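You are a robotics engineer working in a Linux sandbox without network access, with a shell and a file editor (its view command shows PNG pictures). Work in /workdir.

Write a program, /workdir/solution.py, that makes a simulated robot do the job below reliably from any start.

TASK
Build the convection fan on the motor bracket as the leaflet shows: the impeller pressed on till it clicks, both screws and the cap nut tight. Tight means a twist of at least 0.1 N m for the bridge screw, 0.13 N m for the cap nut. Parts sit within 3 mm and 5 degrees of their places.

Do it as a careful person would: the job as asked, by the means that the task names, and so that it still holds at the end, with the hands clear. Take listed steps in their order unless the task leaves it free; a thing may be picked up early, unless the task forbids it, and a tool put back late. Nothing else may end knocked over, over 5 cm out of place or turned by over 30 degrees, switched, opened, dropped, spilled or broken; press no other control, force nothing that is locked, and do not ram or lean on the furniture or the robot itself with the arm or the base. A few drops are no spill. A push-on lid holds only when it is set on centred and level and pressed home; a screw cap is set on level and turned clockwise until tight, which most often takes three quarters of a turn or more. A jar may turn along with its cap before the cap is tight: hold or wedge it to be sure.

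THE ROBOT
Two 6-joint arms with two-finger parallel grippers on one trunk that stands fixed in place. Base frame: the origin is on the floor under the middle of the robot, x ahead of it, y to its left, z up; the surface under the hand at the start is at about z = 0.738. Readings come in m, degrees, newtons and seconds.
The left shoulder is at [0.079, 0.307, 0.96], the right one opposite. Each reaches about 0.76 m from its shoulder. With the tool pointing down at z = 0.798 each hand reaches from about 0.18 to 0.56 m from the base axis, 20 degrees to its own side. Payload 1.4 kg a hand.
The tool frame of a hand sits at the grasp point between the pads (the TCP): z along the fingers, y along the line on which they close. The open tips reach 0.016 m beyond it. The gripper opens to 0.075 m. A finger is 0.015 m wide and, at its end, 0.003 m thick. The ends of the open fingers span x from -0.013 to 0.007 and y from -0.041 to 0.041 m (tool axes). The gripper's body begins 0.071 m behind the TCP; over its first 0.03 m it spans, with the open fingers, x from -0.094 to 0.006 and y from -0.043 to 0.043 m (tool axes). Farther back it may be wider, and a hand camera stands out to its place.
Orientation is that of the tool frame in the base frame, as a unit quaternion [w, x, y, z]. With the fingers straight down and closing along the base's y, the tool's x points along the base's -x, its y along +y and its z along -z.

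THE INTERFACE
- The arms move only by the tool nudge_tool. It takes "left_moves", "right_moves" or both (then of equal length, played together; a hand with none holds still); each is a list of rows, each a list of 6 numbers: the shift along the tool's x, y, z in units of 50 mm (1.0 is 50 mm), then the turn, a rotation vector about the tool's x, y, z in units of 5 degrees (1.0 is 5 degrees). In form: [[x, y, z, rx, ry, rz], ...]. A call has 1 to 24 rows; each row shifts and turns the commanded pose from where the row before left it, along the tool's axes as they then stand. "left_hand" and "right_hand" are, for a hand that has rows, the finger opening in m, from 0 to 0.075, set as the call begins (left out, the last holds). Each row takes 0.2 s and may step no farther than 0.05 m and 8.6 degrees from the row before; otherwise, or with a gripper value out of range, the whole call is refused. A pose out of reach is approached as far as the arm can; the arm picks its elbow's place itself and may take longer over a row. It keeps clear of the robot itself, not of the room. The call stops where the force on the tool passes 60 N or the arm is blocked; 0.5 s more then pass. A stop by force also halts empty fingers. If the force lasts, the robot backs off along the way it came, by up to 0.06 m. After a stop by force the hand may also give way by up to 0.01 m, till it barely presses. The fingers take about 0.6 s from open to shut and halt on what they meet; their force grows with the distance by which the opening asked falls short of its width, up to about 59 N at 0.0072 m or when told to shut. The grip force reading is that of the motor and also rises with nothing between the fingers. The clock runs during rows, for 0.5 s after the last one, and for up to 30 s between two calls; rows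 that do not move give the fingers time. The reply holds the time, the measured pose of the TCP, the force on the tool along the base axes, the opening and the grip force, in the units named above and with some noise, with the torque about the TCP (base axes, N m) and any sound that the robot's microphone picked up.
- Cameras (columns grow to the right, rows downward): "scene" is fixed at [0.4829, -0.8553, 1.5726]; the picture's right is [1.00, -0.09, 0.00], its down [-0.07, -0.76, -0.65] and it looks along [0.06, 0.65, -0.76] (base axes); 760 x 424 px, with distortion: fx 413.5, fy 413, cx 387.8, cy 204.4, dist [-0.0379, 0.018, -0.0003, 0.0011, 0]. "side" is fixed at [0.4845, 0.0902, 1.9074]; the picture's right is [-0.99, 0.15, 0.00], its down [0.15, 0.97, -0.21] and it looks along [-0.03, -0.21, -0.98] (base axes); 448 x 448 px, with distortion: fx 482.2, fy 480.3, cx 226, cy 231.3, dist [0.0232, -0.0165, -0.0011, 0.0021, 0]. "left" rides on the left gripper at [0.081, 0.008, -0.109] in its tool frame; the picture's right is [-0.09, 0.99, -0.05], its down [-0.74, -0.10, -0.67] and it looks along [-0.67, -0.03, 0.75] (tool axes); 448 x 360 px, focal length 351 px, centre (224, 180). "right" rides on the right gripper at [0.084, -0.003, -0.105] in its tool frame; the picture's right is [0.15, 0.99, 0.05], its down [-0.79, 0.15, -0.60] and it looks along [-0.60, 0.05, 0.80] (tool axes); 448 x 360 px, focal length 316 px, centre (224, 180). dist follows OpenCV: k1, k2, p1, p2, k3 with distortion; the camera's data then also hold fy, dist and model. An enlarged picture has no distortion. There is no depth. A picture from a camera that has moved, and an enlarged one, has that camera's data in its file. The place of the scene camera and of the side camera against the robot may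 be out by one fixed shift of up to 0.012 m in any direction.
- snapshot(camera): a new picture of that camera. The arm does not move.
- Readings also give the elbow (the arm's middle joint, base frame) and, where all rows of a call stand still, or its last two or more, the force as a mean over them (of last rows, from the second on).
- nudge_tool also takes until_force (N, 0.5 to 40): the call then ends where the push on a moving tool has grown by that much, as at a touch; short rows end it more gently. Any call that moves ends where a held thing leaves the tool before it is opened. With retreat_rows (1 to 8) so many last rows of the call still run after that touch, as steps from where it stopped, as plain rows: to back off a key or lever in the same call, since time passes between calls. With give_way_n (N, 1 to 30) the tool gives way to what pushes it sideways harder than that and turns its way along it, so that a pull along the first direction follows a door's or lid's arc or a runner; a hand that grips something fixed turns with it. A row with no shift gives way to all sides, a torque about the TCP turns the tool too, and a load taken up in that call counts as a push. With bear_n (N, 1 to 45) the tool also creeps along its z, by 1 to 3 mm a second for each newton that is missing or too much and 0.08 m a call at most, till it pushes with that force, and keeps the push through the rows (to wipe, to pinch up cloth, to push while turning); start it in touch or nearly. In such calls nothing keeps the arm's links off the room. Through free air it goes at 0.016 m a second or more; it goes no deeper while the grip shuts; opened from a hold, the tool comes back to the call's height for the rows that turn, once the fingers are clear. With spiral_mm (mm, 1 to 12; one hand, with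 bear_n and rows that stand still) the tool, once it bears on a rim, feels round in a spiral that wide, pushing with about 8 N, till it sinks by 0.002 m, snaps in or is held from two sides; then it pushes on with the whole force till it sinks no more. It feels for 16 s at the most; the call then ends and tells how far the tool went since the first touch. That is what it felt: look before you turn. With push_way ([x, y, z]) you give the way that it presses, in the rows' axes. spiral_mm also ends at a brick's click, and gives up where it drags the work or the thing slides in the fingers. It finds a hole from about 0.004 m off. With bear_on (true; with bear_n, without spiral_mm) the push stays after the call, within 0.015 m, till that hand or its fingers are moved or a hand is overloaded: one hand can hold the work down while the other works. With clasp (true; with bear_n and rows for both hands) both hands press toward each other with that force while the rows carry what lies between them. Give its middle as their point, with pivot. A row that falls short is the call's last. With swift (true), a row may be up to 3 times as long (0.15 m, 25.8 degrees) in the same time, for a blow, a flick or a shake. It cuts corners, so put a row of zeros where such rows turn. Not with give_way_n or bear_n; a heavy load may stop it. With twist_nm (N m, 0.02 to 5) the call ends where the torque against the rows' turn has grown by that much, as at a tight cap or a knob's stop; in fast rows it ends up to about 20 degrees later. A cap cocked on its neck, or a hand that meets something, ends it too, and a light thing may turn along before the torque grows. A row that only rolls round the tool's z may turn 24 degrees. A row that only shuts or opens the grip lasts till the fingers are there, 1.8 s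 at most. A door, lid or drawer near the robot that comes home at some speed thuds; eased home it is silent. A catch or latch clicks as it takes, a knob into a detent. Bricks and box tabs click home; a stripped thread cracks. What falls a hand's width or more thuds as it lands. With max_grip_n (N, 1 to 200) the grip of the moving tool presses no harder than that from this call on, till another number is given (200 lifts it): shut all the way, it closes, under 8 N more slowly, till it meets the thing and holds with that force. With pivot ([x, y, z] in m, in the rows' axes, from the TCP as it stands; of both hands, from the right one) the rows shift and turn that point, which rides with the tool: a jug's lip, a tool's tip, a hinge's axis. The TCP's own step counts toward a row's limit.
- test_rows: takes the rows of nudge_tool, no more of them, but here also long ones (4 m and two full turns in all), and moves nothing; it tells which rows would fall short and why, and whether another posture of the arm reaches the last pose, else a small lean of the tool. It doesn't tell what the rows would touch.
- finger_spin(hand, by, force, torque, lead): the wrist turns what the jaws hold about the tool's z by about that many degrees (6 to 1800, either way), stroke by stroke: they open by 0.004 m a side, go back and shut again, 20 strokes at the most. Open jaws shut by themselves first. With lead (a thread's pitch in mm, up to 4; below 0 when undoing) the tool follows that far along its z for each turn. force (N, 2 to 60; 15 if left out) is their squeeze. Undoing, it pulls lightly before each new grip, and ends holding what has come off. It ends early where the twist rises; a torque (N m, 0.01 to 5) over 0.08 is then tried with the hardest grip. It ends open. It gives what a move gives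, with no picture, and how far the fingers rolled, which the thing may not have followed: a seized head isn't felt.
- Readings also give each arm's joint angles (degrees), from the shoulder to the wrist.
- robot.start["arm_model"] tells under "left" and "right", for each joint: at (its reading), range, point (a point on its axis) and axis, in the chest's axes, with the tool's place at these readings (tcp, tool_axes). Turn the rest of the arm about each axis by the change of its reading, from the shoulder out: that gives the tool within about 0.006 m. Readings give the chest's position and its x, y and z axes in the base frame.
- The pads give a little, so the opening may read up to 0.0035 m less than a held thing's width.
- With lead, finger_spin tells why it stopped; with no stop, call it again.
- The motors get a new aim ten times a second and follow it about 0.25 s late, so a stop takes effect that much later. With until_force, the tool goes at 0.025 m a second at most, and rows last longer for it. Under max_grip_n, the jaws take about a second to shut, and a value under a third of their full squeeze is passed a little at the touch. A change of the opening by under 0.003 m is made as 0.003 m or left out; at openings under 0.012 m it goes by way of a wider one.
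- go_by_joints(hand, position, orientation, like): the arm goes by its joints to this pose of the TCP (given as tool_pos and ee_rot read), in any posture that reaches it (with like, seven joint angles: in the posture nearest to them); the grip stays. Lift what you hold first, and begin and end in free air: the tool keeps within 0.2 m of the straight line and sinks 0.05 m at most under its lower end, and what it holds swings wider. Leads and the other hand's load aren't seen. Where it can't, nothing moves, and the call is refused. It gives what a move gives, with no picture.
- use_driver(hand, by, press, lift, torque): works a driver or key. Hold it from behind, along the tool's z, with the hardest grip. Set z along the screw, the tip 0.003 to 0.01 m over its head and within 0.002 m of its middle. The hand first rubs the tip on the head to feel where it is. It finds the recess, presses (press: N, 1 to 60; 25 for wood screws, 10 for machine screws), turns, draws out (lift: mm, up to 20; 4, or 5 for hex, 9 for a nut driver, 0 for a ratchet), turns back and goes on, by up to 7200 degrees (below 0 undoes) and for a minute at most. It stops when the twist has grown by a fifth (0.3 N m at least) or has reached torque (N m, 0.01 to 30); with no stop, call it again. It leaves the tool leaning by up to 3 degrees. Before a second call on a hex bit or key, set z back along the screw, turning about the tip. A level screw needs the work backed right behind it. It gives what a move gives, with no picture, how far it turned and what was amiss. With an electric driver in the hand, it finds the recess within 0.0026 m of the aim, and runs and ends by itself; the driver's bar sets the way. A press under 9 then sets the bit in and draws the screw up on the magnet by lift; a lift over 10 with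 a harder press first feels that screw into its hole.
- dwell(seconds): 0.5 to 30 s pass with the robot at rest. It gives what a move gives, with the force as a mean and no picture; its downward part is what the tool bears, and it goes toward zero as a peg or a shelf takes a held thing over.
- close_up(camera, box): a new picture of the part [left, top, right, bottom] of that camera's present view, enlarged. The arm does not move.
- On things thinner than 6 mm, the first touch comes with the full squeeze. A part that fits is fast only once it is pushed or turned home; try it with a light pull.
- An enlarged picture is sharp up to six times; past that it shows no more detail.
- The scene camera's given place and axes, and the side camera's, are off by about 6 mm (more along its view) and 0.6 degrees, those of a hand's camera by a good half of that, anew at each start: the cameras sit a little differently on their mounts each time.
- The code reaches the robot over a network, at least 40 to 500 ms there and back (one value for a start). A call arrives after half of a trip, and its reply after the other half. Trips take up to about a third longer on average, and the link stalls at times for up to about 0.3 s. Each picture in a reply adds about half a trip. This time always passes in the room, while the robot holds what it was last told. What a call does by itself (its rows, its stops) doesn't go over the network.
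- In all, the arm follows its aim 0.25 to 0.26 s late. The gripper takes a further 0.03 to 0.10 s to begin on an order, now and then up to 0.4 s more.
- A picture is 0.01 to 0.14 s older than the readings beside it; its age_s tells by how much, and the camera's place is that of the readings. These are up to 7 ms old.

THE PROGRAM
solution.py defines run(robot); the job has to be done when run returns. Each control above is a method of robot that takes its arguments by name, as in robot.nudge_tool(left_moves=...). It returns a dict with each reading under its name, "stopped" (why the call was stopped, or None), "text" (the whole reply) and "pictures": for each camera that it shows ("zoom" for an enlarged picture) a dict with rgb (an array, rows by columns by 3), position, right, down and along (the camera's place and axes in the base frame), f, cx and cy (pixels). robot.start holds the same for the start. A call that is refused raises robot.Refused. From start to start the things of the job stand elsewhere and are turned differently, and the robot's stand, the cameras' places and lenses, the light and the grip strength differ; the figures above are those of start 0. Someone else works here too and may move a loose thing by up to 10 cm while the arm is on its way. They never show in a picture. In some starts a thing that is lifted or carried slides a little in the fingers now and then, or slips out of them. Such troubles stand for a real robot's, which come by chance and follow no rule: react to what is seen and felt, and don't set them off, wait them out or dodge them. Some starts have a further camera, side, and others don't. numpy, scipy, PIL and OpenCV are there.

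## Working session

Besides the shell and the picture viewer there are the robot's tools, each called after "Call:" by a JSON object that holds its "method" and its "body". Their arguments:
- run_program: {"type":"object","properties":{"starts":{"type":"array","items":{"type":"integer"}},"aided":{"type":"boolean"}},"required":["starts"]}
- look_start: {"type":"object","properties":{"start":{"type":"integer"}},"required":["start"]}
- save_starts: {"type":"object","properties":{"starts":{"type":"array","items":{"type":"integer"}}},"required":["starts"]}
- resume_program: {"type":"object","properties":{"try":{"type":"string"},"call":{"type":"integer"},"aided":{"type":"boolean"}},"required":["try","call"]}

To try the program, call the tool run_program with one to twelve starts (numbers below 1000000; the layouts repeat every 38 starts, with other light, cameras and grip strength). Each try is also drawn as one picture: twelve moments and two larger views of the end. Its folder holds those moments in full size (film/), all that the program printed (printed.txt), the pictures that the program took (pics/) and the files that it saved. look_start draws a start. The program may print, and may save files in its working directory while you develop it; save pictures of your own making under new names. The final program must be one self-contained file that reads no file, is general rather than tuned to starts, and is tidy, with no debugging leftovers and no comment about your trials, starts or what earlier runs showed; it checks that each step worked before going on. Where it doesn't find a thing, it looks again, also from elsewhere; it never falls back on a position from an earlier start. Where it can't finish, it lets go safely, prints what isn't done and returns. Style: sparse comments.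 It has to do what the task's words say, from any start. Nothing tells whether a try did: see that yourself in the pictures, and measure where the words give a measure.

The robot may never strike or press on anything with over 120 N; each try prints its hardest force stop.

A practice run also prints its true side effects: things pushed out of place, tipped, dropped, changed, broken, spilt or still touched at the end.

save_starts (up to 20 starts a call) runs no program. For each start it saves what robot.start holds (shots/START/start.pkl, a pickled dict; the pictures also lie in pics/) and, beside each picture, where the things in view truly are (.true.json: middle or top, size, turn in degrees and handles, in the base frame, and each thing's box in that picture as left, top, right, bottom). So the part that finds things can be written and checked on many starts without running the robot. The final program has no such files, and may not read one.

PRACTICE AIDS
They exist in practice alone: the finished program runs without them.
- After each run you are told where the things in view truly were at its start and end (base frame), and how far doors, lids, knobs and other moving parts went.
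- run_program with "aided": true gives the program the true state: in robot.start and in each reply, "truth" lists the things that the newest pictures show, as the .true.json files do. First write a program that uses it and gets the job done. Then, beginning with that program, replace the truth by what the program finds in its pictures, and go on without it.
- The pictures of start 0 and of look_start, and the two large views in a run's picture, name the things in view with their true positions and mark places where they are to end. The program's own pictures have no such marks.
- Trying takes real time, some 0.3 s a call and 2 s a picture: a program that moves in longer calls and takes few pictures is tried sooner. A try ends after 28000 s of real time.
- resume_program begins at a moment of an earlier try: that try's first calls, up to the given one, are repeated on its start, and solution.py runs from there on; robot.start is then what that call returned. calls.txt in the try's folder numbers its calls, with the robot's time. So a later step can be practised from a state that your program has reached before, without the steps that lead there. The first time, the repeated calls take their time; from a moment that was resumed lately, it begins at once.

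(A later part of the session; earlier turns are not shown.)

```bash
cd /workdir && ls && wc -l src/*.py dev/*.py && cat lg.sh build.sh dev/full.py
```

```text
__pycache__
build.sh
det.sh
dev
ed.py
lg.sh
mont.py
pics
runs
shots
show.py
sim.sh
solution.py
src
start0
   135 src/a_geom.py
   108 src/b_shapes.py
    62 src/c_parts.py
   183 src/d_vision.py
   101 src/e_belief.py
   268 src/f_arm.py
   122 src/g_world.py
   101 src/h_space.py
   205 src/i_plan.py
   394 src/j_skills.py
   302 src/k_find.py
   246 src/l_job.py
    38 dev/base0.py
    82 dev/base1.py
    42 dev/cal.py
    33 dev/cal2.py
  2227 dev/core.py
   121 dev/debug.py
    24 dev/det.py
    24 dev/dims.py
    46 dev/dims2.py
    18 dev/e1.py
    11 dev/e10.py
    22 dev/e11.py
    10 dev/e12.py
    21 dev/e13.py
    21 dev/e14.py
    18 dev/e15.py
    18 dev/e16.py
    22 dev/e17.py
    28 dev/e18.py
    27 dev/e2.py
    33 dev/e3.py
    31 dev/e4.py
    33 dev/e5.py
    29 dev/e6.py
    32 dev/e7.py
    30 dev/e8.py
    25 dev/e9.py
    23 dev/fake.py
     8 dev/full.py
     5 dev/ld.py
  2348 dev/lib.py
     2 dev/off.py
    14 dev/one.py
     8 dev/plot.py
    37 dev/sim.py
    98 dev/vis0.py
  7836 total
#!/bin/bash
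# lg.sh START [RUN] ; F=1 keeps fits
R=$(ls -d /workdir/runs/$2*_start$1 | tail -1); P="  fit|  trim|^ +[~^]+$"; [ -n "$F" ] && P=" none$|  trim|^ +[~^]+$"
grep -v -E "$P" $R/log.txt | sed 's/np.float64//g; s/\(\.[0-9][0-9]\)[0-9]*/\1/g; s/  */ /g' | cut -c1-${W:-170}
#!/bin/bash
cd /workdir; cat src/*.py > dev/core.py; cat dev/core.py dev/debug.py > dev/lib.py
if [ -n "$1" ]; then cat dev/lib.py "$@" > solution.py; else cp dev/core.py solution.py; fi
python3 -m py_compile solution.py
LIMIT = 1500
def main(robot):
    global KEEP
    KEEP = False
    B = Builder(robot)
    try: B.build(); say('DONE')
    except (Trouble, robot.Refused) as e: say('GAVE UP', e, _tb.format_exc()); print('GAVE UP', e)
    B.persist(B.finish)
```

```bash
cd /workdir && cat src/a_geom.py src/b_shapes.py src/c_parts.py
```

```text
"""Builds the convection fan. Lengths are in metres, except the part drawings, which are in millimetres."""
import itertools
from collections import Counter, namedtuple

import cv2
import numpy as np
from numpy.linalg import inv, norm, solve
from scipy.ndimage import binary_erosion
from scipy.spatial import ConvexHull, cKDTree
from scipy.spatial.transform import Rotation

MM = 1e-3
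DEG = np.pi / 180
UP = np.array([0.0, 0.0, 1.0])


class Trouble(Exception):
    """A step did not work out."""


# ---------------------------------------------------------------- geometry

def rot(vector):
    return cv2.Rodrigues(np.array(vector, float))[0]


def pose(place=(0, 0, 0), axes=None):
    T = np.eye(4)
    T[:3, 3] = place
    if axes is not None:
        T[:3, :3] = axes
    return T


def yawed(angle, place=(0, 0, 0)):
    return pose(place, rot(UP * angle))


def yaw_of(T):
    return np.arctan2(T[1, 0], T[0, 0])


def bearing(vector):
    return np.arctan2(vector[1], vector[0])


def wrap(angle, period=2 * np.pi):
    return (angle + period / 2) % period - period / 2


def apply(T, points):
    return np.asarray(points, float) @ T[:3, :3].T + T[:3, 3]


def twist(x):
    return pose(x[:3], rot(x[3:]))


def untwist(T):
    w = np.array([T[2, 1] - T[1, 2], T[0, 2] - T[2, 0], T[1, 0] - T[0, 1]]) / 2
    if T[0, 0] + T[1, 1] + T[2, 2] < 2.9999:
        w = Rotation.from_matrix(T[:3, :3]).as_rotvec()
    return np.concatenate([T[:3, 3], w])


def angle_between(a, b):
    return np.arctan2(norm(np.cross(a, b)), np.dot(a, b))


def swing(a, b):
    """The least rotation that takes direction a to direction b."""
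    axis = np.cross(a, b)
    return rot(axis / max(norm(axis), 1e-12) * angle_between(a, b))


def between(A, B, share):
    turn = untwist(inv(A) @ B)[3:]
    return pose(A[:3, 3] + share * (B[:3, 3] - A[:3, 3]), A[:3, :3] @ rot(turn * share))


def hand_axes(heading, tilt=0.0, lean=0.0):
    """Fingers down, then tilted toward the heading and leant to its side."""
    return rot(UP * heading) @ rot([lean, 0, 0]) @ rot([0, -tilt, 0]) @ np.diag([-1.0, 1.0, -1.0])


# ---------------------------------------------------------------- kinematics

JOINT_AXES = np.array([[0, 0, 1], [0, 1, 0], [0, 1, 0], [0, 1, 0], [0, 0, -1], [1, 0, 0]], float)
LINKS = np.array([[0.02, 0, 0], [0, 0, 0.264], [0.245, 0, 0.06], [0.074, 0, 0], [0, 0, 0], [0.1663, 0, -0.044]])
FLANGE = np.array([[0, 0, 1], [0, 1, 0], [-1, 0, 0]], float)
LOWEST = np.array([-100, -60, -63, -85, -84, -115]) * DEG
HIGHEST = np.array([100, 110, 80, 85, 84, 115]) * DEG


def chain(q, base):
    """The joints' places and axes, and the tool's pose."""
    p, R, places, axes = base, np.eye(3), [], []
    for axis, link, angle in zip(JOINT_AXES, LINKS, q):
        places.append(p)
        axes.append(R @ axis)
        R = R @ rot(axis * angle)
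        p = p + R @ link
    return np.array(places), np.array(axes), pose(p, R @ FLANGE)


def forward(q, base):
    return chain(q, base)[2]


def jacobian(q, base, point=(0, 0, 0)):
    places, axes, T = chain(q, base)
    return np.vstack([np.cross(axes, apply(T, point) - places).T, axes.T])


def inverse(T, base):
    R = T[:3, :3] @ FLANGE.T
    wrist = T[:3, 3] - R @ LINKS[5] - base
    q1 = bearing(wrist)
    M = rot(-UP * q1) @ R
    pitch, q5 = np.arctan2(-M[2, 0], M[0, 0]), -np.arcsin(np.clip(M[1, 0], -1, 1))
    q6 = np.arctan2(-M[1, 2], M[1, 1])
    r = np.hypot(wrist[0], wrist[1]) - LINKS[0, 0] - LINKS[3, 0] * np.cos(pitch)
    z = wrist[2] + LINKS[3, 0] * np.sin(pitch)
    a, b = LINKS[1, 2], np.hypot(LINKS[2, 0], LINKS[2, 2])
    bend = np.arccos(min(1.0, max(-1.0, (r * r + z * z - a * a - b * b) / (2 * a * b))))
    q2 = np.arctan2(r, z) - np.arctan2(b * np.sin(bend), a + b * np.cos(bend))
    q3 = bend - np.arctan2(LINKS[2, 0], LINKS[2, 2])
    return np.array([q1, q2, q3, pitch - q2 - q3, q5, q6])


def slack(q):
    """How far the nearest joint is from its end."""
    return min((q - LOWEST).min(), (HIGHEST - q).min())


# ---------------------------------------------------------------- shapes

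def spread(length, gap, least, most):
    n = int(np.clip(length / gap, least, most))
    return (np.arange(n) + 0.5) / max(n, 1)


class Lines:
    """Straight edges that hide nothing."""
    solid, tone = False, None

    def __init__(self, pairs):
        self.pairs = np.array(pairs, float) * MM

    def edges(self, eye, gap):
        points, ways = [], []
        for a, b in self.pairs:
            length = norm(b - a)
            share = spread(length, gap, 0, 24)[:, None]
            points.append(a + share * (b - a))
            ways.append(0 * share + (b - a) / length)
        return np.vstack(points), np.vstack(ways)


class Hull:
    """A convex solid round some corners."""

    def __init__(self, corners):
        self.corners = np.array(corners, float) * MM
        self.planes = np.unique(ConvexHull(self.corners).equations.round(9), axis=0)

    def distance(self, points):
        return (self.planes[:, :3] @ points.T + self.planes[:, 3:]).max(0)

    def hides(self, eye, points, margin):
        rate = (points - eye) @ self.planes[:, :3].T + 1e-15
        t = (margin - self.planes[:, 3] - self.planes[:, :3] @ eye) / rate
        return np.where(rate < 0, t, 0).max(1) < np.where(rate > 0, t, 1).min(1).clip(max=1)


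class Box(Hull, Lines):
    solid = True

    def __init__(self, xs, ys, zs, tone=None, turn=0.0):
        corners = np.array(list(itertools.product(xs, ys, zs)), float) @ rot(UP * turn).T
        Hull.__init__(self, corners)
        Lines.__init__(self, [corners[[i, i | bit]] for i in range(8) for bit in (1, 2, 4) if not i & bit])
        self.tone = tone

    def skin(self, gap):
        sides = self.corners[[4, 2, 1]] - self.corners[0]
        grid = np.array(list(itertools.product(*(np.linspace(0, 1, int(norm(s) / gap) + 2) for s in sides))))
        return self.corners[0] + grid[((grid == 0) | (grid == 1)).any(1)] @ sides


class Round:
    """An upright cylinder; without height, a mere circle."""

    def __init__(self, radius, zs, tone=None, x=0.0, bore=0.0):
        self.radius, self.bore, self.tone = radius * MM, bore * MM, tone
        self.low, self.high = np.broadcast_to(zs, 2) * MM
        self.centre = np.array([x * MM, 0, 0])
        self.solid = self.high > self.low

    def circle(self, radius, z, gap):
        a = spread(2 * np.pi * radius, gap, 8, 56) * 2 * np.pi
        out = np.column_stack([np.cos(a), np.sin(a), 0 * a])
        return self.centre + radius * out + UP * z, out[:, [1, 0, 2]] * [-1, 1, 0]

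    def edges(self, eye, gap):
        parts = [self.circle(r, self.high, gap) for r in (self.radius, self.bore) if r]
        offset = eye - self.centre
        if self.solid and norm(offset[:2]) > self.radius:
            parts.append(self.circle(self.radius, self.low, gap))
            seen = (self.high - self.low) * norm(offset[:2]) / norm(offset)
            z = self.low + spread(seen, gap, 0, 20)[:, None] * (self.high - self.low)
            for side in (1, -1):
                a = bearing(offset) + side * np.arccos(self.radius / norm(offset[:2]))
                parts.append((self.centre + self.radius * np.array([np.cos(a), np.sin(a), 0]) + z * UP, 0 * z + UP))
        return np.vstack([p[0] for p in parts]), np.vstack([p[1] for p in parts])

    def hides(self, eye, points, margin):
        ray, e = points - eye, (eye - self.centre)[:2]
        a, b = (ray[:, :2] ** 2).sum(1) + 1e-15, ray[:, :2] @ e
        half = np.sqrt(np.maximum(b * b - a * (e @ e - (self.radius + margin) ** 2), 0))
        ends = np.sort((np.array([[self.low - margin], [self.high + margin]]) - eye[2]) / (ray[:, 2] + 1e-15), 0)
        enter, leave = np.maximum((-b - half) / a, ends[0]).clip(0), np.minimum((-b + half) / a, ends[1]).clip(max=1)
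        half = np.sqrt(np.maximum(b * b - a * (e @ e - self.bore ** 2), 0))
        return (enter < leave) & ((enter < (-b - half) / a) | (leave > (-b + half) / a))

    def skin(self, gap):
        rings = [(self.radius, z) for z in np.linspace(self.low, self.high, int((self.high - self.low) / gap) + 2)]
        rings += [(r, self.high) for r in np.arange(self.radius - gap, self.bore, -gap)]
        return np.vstack([self.circle(r, z, gap)[0] for r, z in rings])


def path(*corners):
    return Lines(list(zip(corners, corners[1:])))


def patch(xs, ys, z):
    return path(*[(xs[i], ys[j], z) for i, j in ((0, 0), (0, 1), (1, 1), (1, 0), (0, 0))])


def vanes(count, radii, half, zs, tone):
    return [Box(radii, (-half, half), zs, tone, 2 * np.pi * k / count) for k in range(count)]


# ---------------------------------------------------------------- part drawings

DRAWINGS = {
    'bracket': [Box((-79.7, 79.7), (-54.8, 54.8), (4, 7), 'grey'), patch((25, 75.2), (-48.5, -39.4), 7),
                Round(10.95, (7, 18), 'brass', bore=4.2), Round(3.95, (7, 33.8), 'brass', -55),
                Round(4.35, (7, 58), 'steel', 26, 2.55), Round(4.35, (7, 58), 'steel', -26, 2.55)],
    'rotor': [Round(4, (0.7, 16), 'steel'), Round(15, (15.9, 34), 'steel'), Round(14, 35), Round(4, (35, 64.2), 'steel'),
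              Round(3, (65, 107.4), 'steel'), Round(2.9, (107.2, 117.2), 'steel'), Round(2, 118.7)],
    'long spacer': [Round(8, (0, 16), 'blue', bore=5.1)],
    'stator': [Box((-36, 36), (-27, 27), (0, 20), 'black'), Round(16.1, 20), Round(4.85, 20, x=26),
               Round(4.85, 20, x=-26), Box((39, 66), (-17, 17), (2, 27), 'copper'),
               Box((36, 64), (19, 27), (0, 20), 'black'), Box((36, 64), (-27, -19), (0, 20), 'black'),
               Box((37.7, 68), (17, 19), (0, 29)), Box((37.7, 68), (-19, -17), (0, 29))],
    'short spacer': [Round(8, (0, 12), 'brass', bore=5.1)],
    'bush': [Round(8, (0, 10.5), 'white', bore=4.4)],
    'bridge': [Box((-37, 37), (-11, 11), (0, 9), 'grey'), Round(8.95, 9, 'brass', bore=4.15),
               Round(3.15, 9, x=26), Round(3.15, 9, x=-26)],
    'screw': [Round(2.9, (1.5, 12.2), 'steel'), Round(2, 0), Round(5.5, (12.2, 15.4), 'steel'), Round(4.45, 16.4)],
    'disc': [Round(27, (0, 1.5), 'white'), Round(8, (1.5, 12), 'white', bore=3.25)] + vanes(6, (14, 25.9), 0.62, (1.5, 11), 'white'),
    'collar': [Round(8, (0, 12), 'black', bore=3.3)],
    'impeller': [Round(68, (0, 2), 'black'), Round(11.9, (2, 15), 'black', bore=3.1)] + vanes(8, (42, 67.3), 0.5, (2, 18), 'black'),
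    'washer': [Round(11, (0, 4), 'red', bore=3.3)],
    'nut': [Round(13.2, (0, 12), 'brass')],
    'rest': [Box((-19.3, 19.3), (-19.3, 19.3), (0, 4)), Box((-19.3, 19.3), (-5.8, 5.8), (4, 12))],
}
SKINS = {kind: np.vstack([shape.skin(5 * MM) for shape in shapes if shape.solid]) for kind, shapes in DRAWINGS.items()}
SYMMETRY = {'bracket': 360 * DEG, 'stator': 360 * DEG, 'bridge': 180 * DEG, 'rest': 180 * DEG, 'disc': 60 * DEG,
            'impeller': 45 * DEG}
PARTS = Counter({'bracket': 1, 'impeller': 1, 'stator': 1, 'disc': 1, 'bridge': 1, 'rotor': 1, 'nut': 1, 'washer': 1,
                 'long spacer': 2, 'short spacer': 2, 'bush': 1, 'collar': 1, 'screw': 2})
RINGS = ('long spacer', 'short spacer', 'bush', 'collar')
LYING = {kind: pose(UP * z * MM, rot([0, tilt * DEG, 0]))
         for kind, z, tilt in [('screw', 2.45, 76), ('rotor', 15, 90), ('nut', 13.2, 90), *((ring, 8, 90) for ring in RINGS)]}
WEIGHTS = {'bracket': 6.0, 'stator': 4.0, 'rotor': 1.3, 'impeller': 1.0, 'bridge': 0.4, 'nut': 0.3}

# A style of grip: x and z of the point between the pads, the width, the floor under the tips, a cost,
# the part's axis that the jaws close along (if they do), and how far the hand leans round a lying part.
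Style = namedtuple('Style', 'x z width floor cost axis lean', defaults=(0, 0, None, 0))
GRIPS = {'bracket': [Style(0, 13, 22, 7), Style(26, 40, 9, 7, 1), Style(-26, 40, 9, 7, 1)],
         'rotor': [Style(0, 53, 8), Style(0, 85, 6, 0, 1), Style(0, 25, 30, 0, 2)],
         'stator': [Style(16, 13, 54, axis=1)], 'bridge': [Style(x, 5, 22, 0, abs(x) / 28, 1) for x in (0, 14, -14)],
         'long spacer': [Style(0, 11, 16)], 'short spacer': [Style(0, 7, 16)], 'bush': [Style(0, 6, 16)],
         'collar': [Style(0, 7, 16)], 'screw': [Style(0, 13.8, 11)], 'disc': [Style(0, 7, 52, 0.5)],
         'impeller': [Style(0, 9, 24, 2)], 'washer': [Style(0, 2, 22, -3), Style(0, 2, 22, -1.5, 1)], 'nut': [Style(0, 7, 26.5)]}

# A finger by height: z, the x of its back edge, its thickness.
FINGER = ((16.3, -5.1, 2.7), (1, -18.6, 5.4), (-11.1, -26.3, 7.55), (-29, -37.6, 14.85), (-44, -52, 21), (-68, -92, 24))
FRONT = 6


def finger_lines(width):
    half = width / MM / 2
    return [path(*[(back, side * half, z) for z, back, _ in FINGER[3::-1]], (FRONT, side * half, FINGER[0][0]),
                 *[(FRONT, side * (half + thick), z) for z, _, thick in FINGER[:5]]) for side in (1, -1)]


FINGER_HULLS = [Hull([(x, y, z) for z, back, thick in rows for x in (FRONT, back) for y in (0, thick)])
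                for rows in (FINGER[:3], FINGER[2:5], FINGER[4:])]
HAND_HULLS = [Box((-94, 6), (-45, 45), (-92, -68)), Box((-92, -14), (-30, 30), (-200, -92)),
              Box((-118, -60), (-30, 30), (-200, -135))]
```

```bash
cd /workdir && cat src/d_vision.py src/e_belief.py
```

```text
# ---------------------------------------------------------------- pictures

# The ranges of lightness, greenness and warmth against the bench.
TONES = {'bench': ((-0.6, 0.3), (-0.35, 1.2), (-0.09, 0.09)), 'dark': ((-9, -0.5), (-2.5, 0.1), (-0.12, 0.14)),
         'black': ((-9, -0.1), (-2.5, -0.5), (-0.12, 0.14)), 'steel': ((-9, 9), (-2.2, -0.35), (-0.1, 0.2)),
         'grey': ((-0.3, 9), (-2.2, -0.4), (-0.12, 0.16)), 'white': ((-0.15, 9), (-2.2, -0.35), (-0.1, 0.18)),
         'blue': ((-9, 9), (-9, 9), (-9, -0.14)), 'brass': ((-9, 9), (-0.3, 9), (0.2, 9)),
         'copper': ((-9, 9), (-9, 0.6), (0.25, 9)), 'red': ((-0.7, 9), (-9, -1.3), (0.25, 9))}


class View:
    """A picture, freed of distortion, and the frame of the camera that took it."""

    def __init__(self, picture, frame):
        self.frame, self.f = frame, picture['f']
        self.centre = np.array([picture['cx'], picture['cy']]) - 0.5
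        self.rgb = np.asarray(picture['rgb'], np.uint8)
        if 'dist' in picture:
            ideal = np.array([[self.f, 0, self.centre[0]], [0, self.f, self.centre[1]], [0, 0, 1]])
            lens = ideal.copy()
            lens[1, 1] = picture.get('fy', self.f)
            self.rgb = cv2.undistort(self.rgb, lens, np.array(picture['dist'], float), None, ideal)
        self.size = np.array(self.rgb.shape[1::-1])
        self.soft = cv2.GaussianBlur(self.rgb.astype(np.float32) + 25, (0, 0), 0.7)
        self.maps = {}

    def pixels(self, points):
        return points[..., :2] / np.maximum(points[..., 2:], 1e-3) * self.f + self.centre

    def inside(self, pixels, border=3):
        return ((pixels > border) & (pixels < self.size - 1 - border)).all(-1)

    def project(self, T, points, ways):
        """Pixels and normals of edge points."""
        u = self.pixels(apply(T, points))
        t = self.pixels(apply(T, points + ways * 1e-5)) - u
        return u, t[:, ::-1] * [1, -1] / (norm(t, axis=1)[:, None] + 1e-15)

    def nearest_edges(self, u, normals, reach):
        """For each pixel, the offset along its normal to the likeliest edge, and that edge's clearness."""
        steps = np.arange(-2 * reach - 2, 2 * reach + 3) * 0.5
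        line = u[:, None] + steps[None, :, None] * normals[:, None]
        along = normals[:, None, ::-1] * [-1, 1]
        colour = sum(cv2.remap(self.soft, (line + k * along).astype(np.float32), None, cv2.INTER_CUBIC,
                               borderMode=cv2.BORDER_REPLICATE) for k in (-2.4, -1.2, 0, 1.2, 2.4))
        slope = norm(colour[:, 2:] - colour[:, :-2], axis=2) / colour.mean((1, 2))[:, None]
        before, here, after, steps = slope[:, :-2], slope[:, 1:-1], slope[:, 2:], steps[2:-2]
        clear = ((here > before) & (here >= after)) * here ** 2 / (here ** 2 + 0.05 ** 2)
        rows, best = np.arange(len(u)), (clear * here ** 0.25 * np.exp(-2 * (steps / reach) ** 2)).argmax(1)
        a, b, c = before[rows, best], here[rows, best], after[rows, best]
        return steps[best] + np.clip(0.25 * (a - c) / np.minimum(a - 2 * b + c, -1e-6), -0.25, 0.25), clear[rows, best]

    def edge_maps(self, shrink):
        """Eight maps of how clearly an edge with that normal runs through each pixel."""
        if shrink not in self.maps:
            image = cv2.GaussianBlur(np.log(self.soft), (0, 0), 0.5 * shrink)[::shrink, ::shrink]
            gx, gy = cv2.Sobel(image, -1, 1, 0) / 8, cv2.Sobel(image, -1, 0, 1) / 8
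            xx, xy, yy = (gx * gx).sum(2), (gx * gy).sum(2), (gy * gy).sum(2)
            maps = []
            for a in np.arange(8) * np.pi / 8:
                across = xx * np.cos(a) ** 2 + xy * np.sin(2 * a) + yy * np.sin(a) ** 2
                clear = across / (across + 5 * (xx + yy - across) + 0.3 * cv2.dilate(xx + yy, None) + 0.025 ** 2)
                clear = clear.astype(np.float32)
                maps.append(cv2.GaussianBlur(clear, (0, 0), 0.8) - 0.5 * cv2.blur(clear, (15, 15)))
            self.maps[shrink] = np.array(maps)
        return self.maps[shrink]

    def tones(self):
        """For each tone, the pixels that have it, judged against the green bench round them."""
        red, green, blue = cv2.split(np.log(self.soft - 13))
        colour = np.dstack([(red + green + blue) / 3, green - (red + blue) / 2, (red - blue) / 2])
        small = cv2.resize(colour, None, fx=0.25, fy=0.25, interpolation=cv2.INTER_AREA)
        bare = (small[..., 1] > 0.09) & (abs(small[..., 2]) < 0.17)
        usual = np.median(small[bare], 0) if bare.mean() > 0.02 else np.array([4.8, 0.2, 0], np.float32)
        bare = ((small[..., 1] > 0.62 * usual[1]) & (abs(small[..., 2] - usual[2]) < 0.12))[..., None]
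        sums = cv2.GaussianBlur(np.dstack([small * bare, bare]), (0, 0), 10)
        ground = cv2.resize((sums[..., :3] + 0.02 * usual) / (sums[..., 3:] + 0.02), colour.shape[1::-1])
        colour -= ground
        colour[..., 1] /= ground[..., 1]
        tones = {tone: cv2.inRange(colour, *zip(*ranges)) > 0 for tone, ranges in TONES.items()}
        tones['steel'] |= tones['dark']
        tones['black'] |= tones['dark']
        return tones

    def slide(self, u, normals, reach, shrink):
        """How well an outline matches at each shift up to reach: the shifts and their scores."""
        maps, n = self.edge_maps(shrink), int(np.ceil(reach / shrink))
        kinds = np.round(np.arctan2(normals[:, 1], normals[:, 0]) / np.pi * 8).astype(int) % 8
        total = np.zeros((2 * n + 1, 2 * n + 1), np.float32)
        for kind, (x, y) in zip(kinds, np.round(u / shrink).astype(int).tolist()):
            x0, y0 = max(x - n, 0), max(y - n, 0)
            piece = maps[kind, y0:max(y + n + 1, 0), x0:max(x + n + 1, 0)]
            if piece.size:
                total[y0 - y + n:y0 - y + n + piece.shape[0], x0 - x + n:x0 - x + n + piece.shape[1]] += piece
        return np.stack(np.meshgrid(*[np.arange(-n, n + 1) * shrink] * 2), -1), total / len(u)


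def outline(shapes, T, gap):
    """Points and directions of the edges that a camera sees of shapes at pose T in its frame."""
    eye = inv(T)[:3, 3]
    edges = [shape.edges(eye, gap) for shape in shapes]
    points, ways = np.vstack([e[0] for e in edges]), np.vstack([e[1] for e in edges])
    keep = ~covered(shapes, eye, points, -0.03 * MM)
    return points[keep], ways[keep]


def covered(shapes, eye, points, margin):
    hidden = np.zeros(len(points), bool)
    for shape in shapes:
        if getattr(shape, 'solid', True):
            hidden |= shape.hides(eye, points, margin)
    return hidden


def pixel_rates(view, T, points, normals):
    """How the pixels move along their normals with a twist of the thing."""
    p = apply(T, points)
    pull = np.column_stack([normals, -(normals * p[:, :2]).sum(1) / p[:, 2]]) * (view.f / p[:, 2:]) @ T[:3, :3]
    return np.hstack([pull, np.cross(points, pull)])


class Fit:
    """The pose in a camera's frame at which a drawing best matches the picture's edges, near an expected pose."""

    def __init__(self, view, shapes, T, expected, spread_, hidden, reaches):
        self.T, self.expected, self.score, self.count = T, expected, 0.0, 0
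        stiff = inv(spread_ + np.eye(6) * 1e-12)
        for k, reach in enumerate(reaches):
            scale = view.f / T[2, 3]
            if k % 3 == 0:
                points, ways = outline(shapes, T, 4 / scale)
                keep = view.inside(view.pixels(apply(T, points))) & ~hidden(apply(T, points))
                points, ways, self.share = points[keep], ways[keep], keep.mean()
                if len(points) < 10:
                    return
            u, normals = view.project(T, points, ways)
            miss, clear = view.nearest_edges(u, normals, reach)
            rates, home, x = pixel_rates(view, T, points, normals), untwist(inv(T) @ expected), np.zeros(6)
            noise = np.hypot(0.3, 0.07 * MM * scale)
            width = max(reach / 4, 1.3 * noise)
            ray = np.append(points.mean(0) - inv(T)[:3, 3], np.zeros(3)) * 0.12 * MM * scale / norm(u.std(0))
            left = miss
            for _ in range(4):
                weight = clear / (1 + (left / width) ** 2) ** 1.5 / noise ** 2 / (1.5 + len(u) / 80)
                info, pull = rates.T @ (rates * weight[:, None]), rates.T @ (weight * miss)
                sizing = np.outer(ray, ray) / (1 + ray @ info @ ray)  # a small error of size looks like one of distance
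                self.info, self.pull = info - info @ sizing @ info, pull - info @ sizing @ pull
                x = solve(self.info + stiff, self.pull + stiff @ home)
                left = miss - rates @ (x + sizing @ (pull - info @ x))
            T = T @ twist(x)
        self.T, self.pull, self.count = T, self.pull - self.info @ x, len(u)
        self.score = np.mean(clear * (abs(left) < 0.5 + 1.2 * noise))
        self.strain = (home - x) @ stiff @ (home - x)

    def good(self, least):
        return self.score > least and self.strain < 40 and self.count > 24


def match(view, shapes, guesses, hidden):
    """Searches round each guessed pose, as far as its spread allows, and gives the best Fit or None."""
    starts = []
    for T, spread_ in guesses:
        points, ways = outline(shapes, T, 4 * T[2, 3] / view.f)
        rates = pixel_rates(view, T, np.tile(points.mean(0), (2, 1)), np.eye(2))
        blur = rates @ spread_ @ rates.T + np.eye(2)
        reach = min(3.5 * np.sqrt(np.linalg.eigvalsh(blur)[1]), 200)
        u, normals = view.project(T, points, ways)
        keep = view.inside(u, -reach / 3) & ~hidden(apply(T, points))
        if keep.sum() < 10:
            continue
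        shrink = int(np.clip(np.ptp(u[keep], axis=0).max() / 70, 1, max(1, min(reach / 8, 3))))
        shifts, score = view.slide(u[keep], normals[keep], reach, shrink)
        score -= 0.004 * ((shifts @ inv(blur)) * shifts).sum(-1)
        peaks = score >= cv2.dilate(score, np.ones((5, 5), np.uint8))
        for k in np.argsort(-score[peaks])[:2]:
            step = spread_ @ rates.T @ solve(blur, shifts[peaks][k])
            starts.append((score[peaks][k], T @ twist(step), T, spread_, shrink))
    starts.sort(key=lambda start: -start[0])
    fits = [Fit(view, shapes, T, home, spread_, hidden, (3 + 2 * shrink, 2 + 2 * shrink, 3 + shrink, 4, 3, 3))
            for score, T, home, spread_, shrink in starts[:min(2 + len(guesses) // 3, 6)] if score > 0.7 * starts[0][0]]
    return max((fit for fit in fits if fit.count), key=lambda fit: fit.score - 0.003 * fit.strain, default=None)


# ---------------------------------------------------------------- what is known

class Belief:
    """One Kalman filter over the errors of the arms, the cameras and the places of the things."""

    def __init__(self):
        self.x, self.P = np.zeros(0), np.zeros((0, 0))

    def add(self, deviations):
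        slots = list(range(len(self.x), len(self.x) + len(deviations)))
        self.x, self.P = np.pad(self.x, (0, len(slots))), np.pad(self.P, (0, len(slots)))
        self.P[slots, slots] = np.square(deviations)
        return slots

    def fade(self, slots, keep, noise):
        self.x[slots] *= keep
        self.P[slots] *= keep
        self.P[:, slots] *= keep
        self.P[np.ix_(slots, slots)] += noise

    def slopes(self, quantity, slots):
        value, H = quantity(), []
        for slot in slots:
            self.x[slot] += 1e-6
            H.append((quantity() - value) / 1e-6)
            self.x[slot] -= 1e-6
        return value, np.array(H).T

    def relation(self, a, b):
        """The pose of frame b in frame a, and its covariance."""
        T, slots = inv(a.pose()) @ b.pose(), sorted(set(a.slots()) ^ set(b.slots()))
        H = self.slopes(lambda: untwist(inv(a.pose() @ T) @ b.pose()), slots)[1]
        return T, H @ self.P[np.ix_(slots, slots)] @ H.T

    def learn(self, quantity, slots, info, pull=0.0):
        """Takes in that the quantity is about zero, with that information matrix."""
        before = self.x.copy()
        for _ in range(2):
            value, H = self.slopes(quantity, slots)
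            PH = self.P[:, slots] @ H.T
            gain = PH @ inv(np.eye(len(value)) + info @ H @ PH[slots])
            self.x = before + gain @ (pull - info @ (value + H @ (before - self.x)[slots]))
        self.P -= gain @ info @ PH.T
        self.P = (self.P + self.P.T) / 2


def deviations(across, up, tilt, turn):
    return np.array([across * MM, across * MM, up * MM, tilt * DEG, tilt * DEG, turn * DEG])


class Frame:
    """A pose, known with some error, against a parent frame."""

    def __init__(self, belief, parent, T, errors):
        self.belief, self.parent, self.T, self.own = belief, parent, T, belief.add(errors)

    def fix(self, parent, T):
        self.parent, self.T = parent, inv(parent.pose()) @ T
        self.belief.fade(self.own, 0, 0)

    def doubt(self, errors, axes=np.eye(3), pivot=np.zeros(3)):
        """The covariance of errors along axes of the base frame and about a point of this one."""
        M = np.kron(np.eye(2), self.pose()[:3, :3].T @ axes)
        M[:3, 3:] = np.cross(pivot, M[3:, 3:].T).T
        return M @ np.diag(np.square(errors)) @ M.T

    def loosen(self, doubt):
        self.T = self.local()
        self.belief.x[self.own] = 0
        self.belief.fade(self.own, 1, doubt)

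    def local(self):
        return self.T @ twist(self.belief.x[self.own])

    def pose(self):
        return self.local() if self.parent is None else self.parent.pose() @ self.local()

    def place(self, point=(0, 0, 0)):
        return apply(self.pose(), point)

    def slots(self):
        return self.own + ([] if self.parent is None else self.parent.slots())


class Thing(Frame):
    def __init__(self, kind, *placing):
        super().__init__(*placing)
        self.kind, self.shapes, self.skin, self.weight = kind, DRAWINGS[kind], SKINS[kind], WEIGHTS.get(kind, 0)
        self.middle = (self.skin.min(0) + self.skin.max(0)) / 2
        self.size = norm(self.skin - self.middle, axis=1).max()

    def points(self):
        return apply(self.pose(), self.skin)

    def turns(self, most):
        """Steps of turning about the vertical through its middle, as far as they make it look different."""
        up, step = self.pose()[2, :3], np.clip(6 * MM / self.size, 5 * DEG, 15 * DEG)
        n = int(round(min(most, SYMMETRY.get(self.kind, 0) / 2 if abs(up[2]) > 0.9 else np.pi) / step))
        return [pose(self.middle, rot(up * k * step)) @ pose(-self.middle) for k in range(-n, n + 1)]
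```

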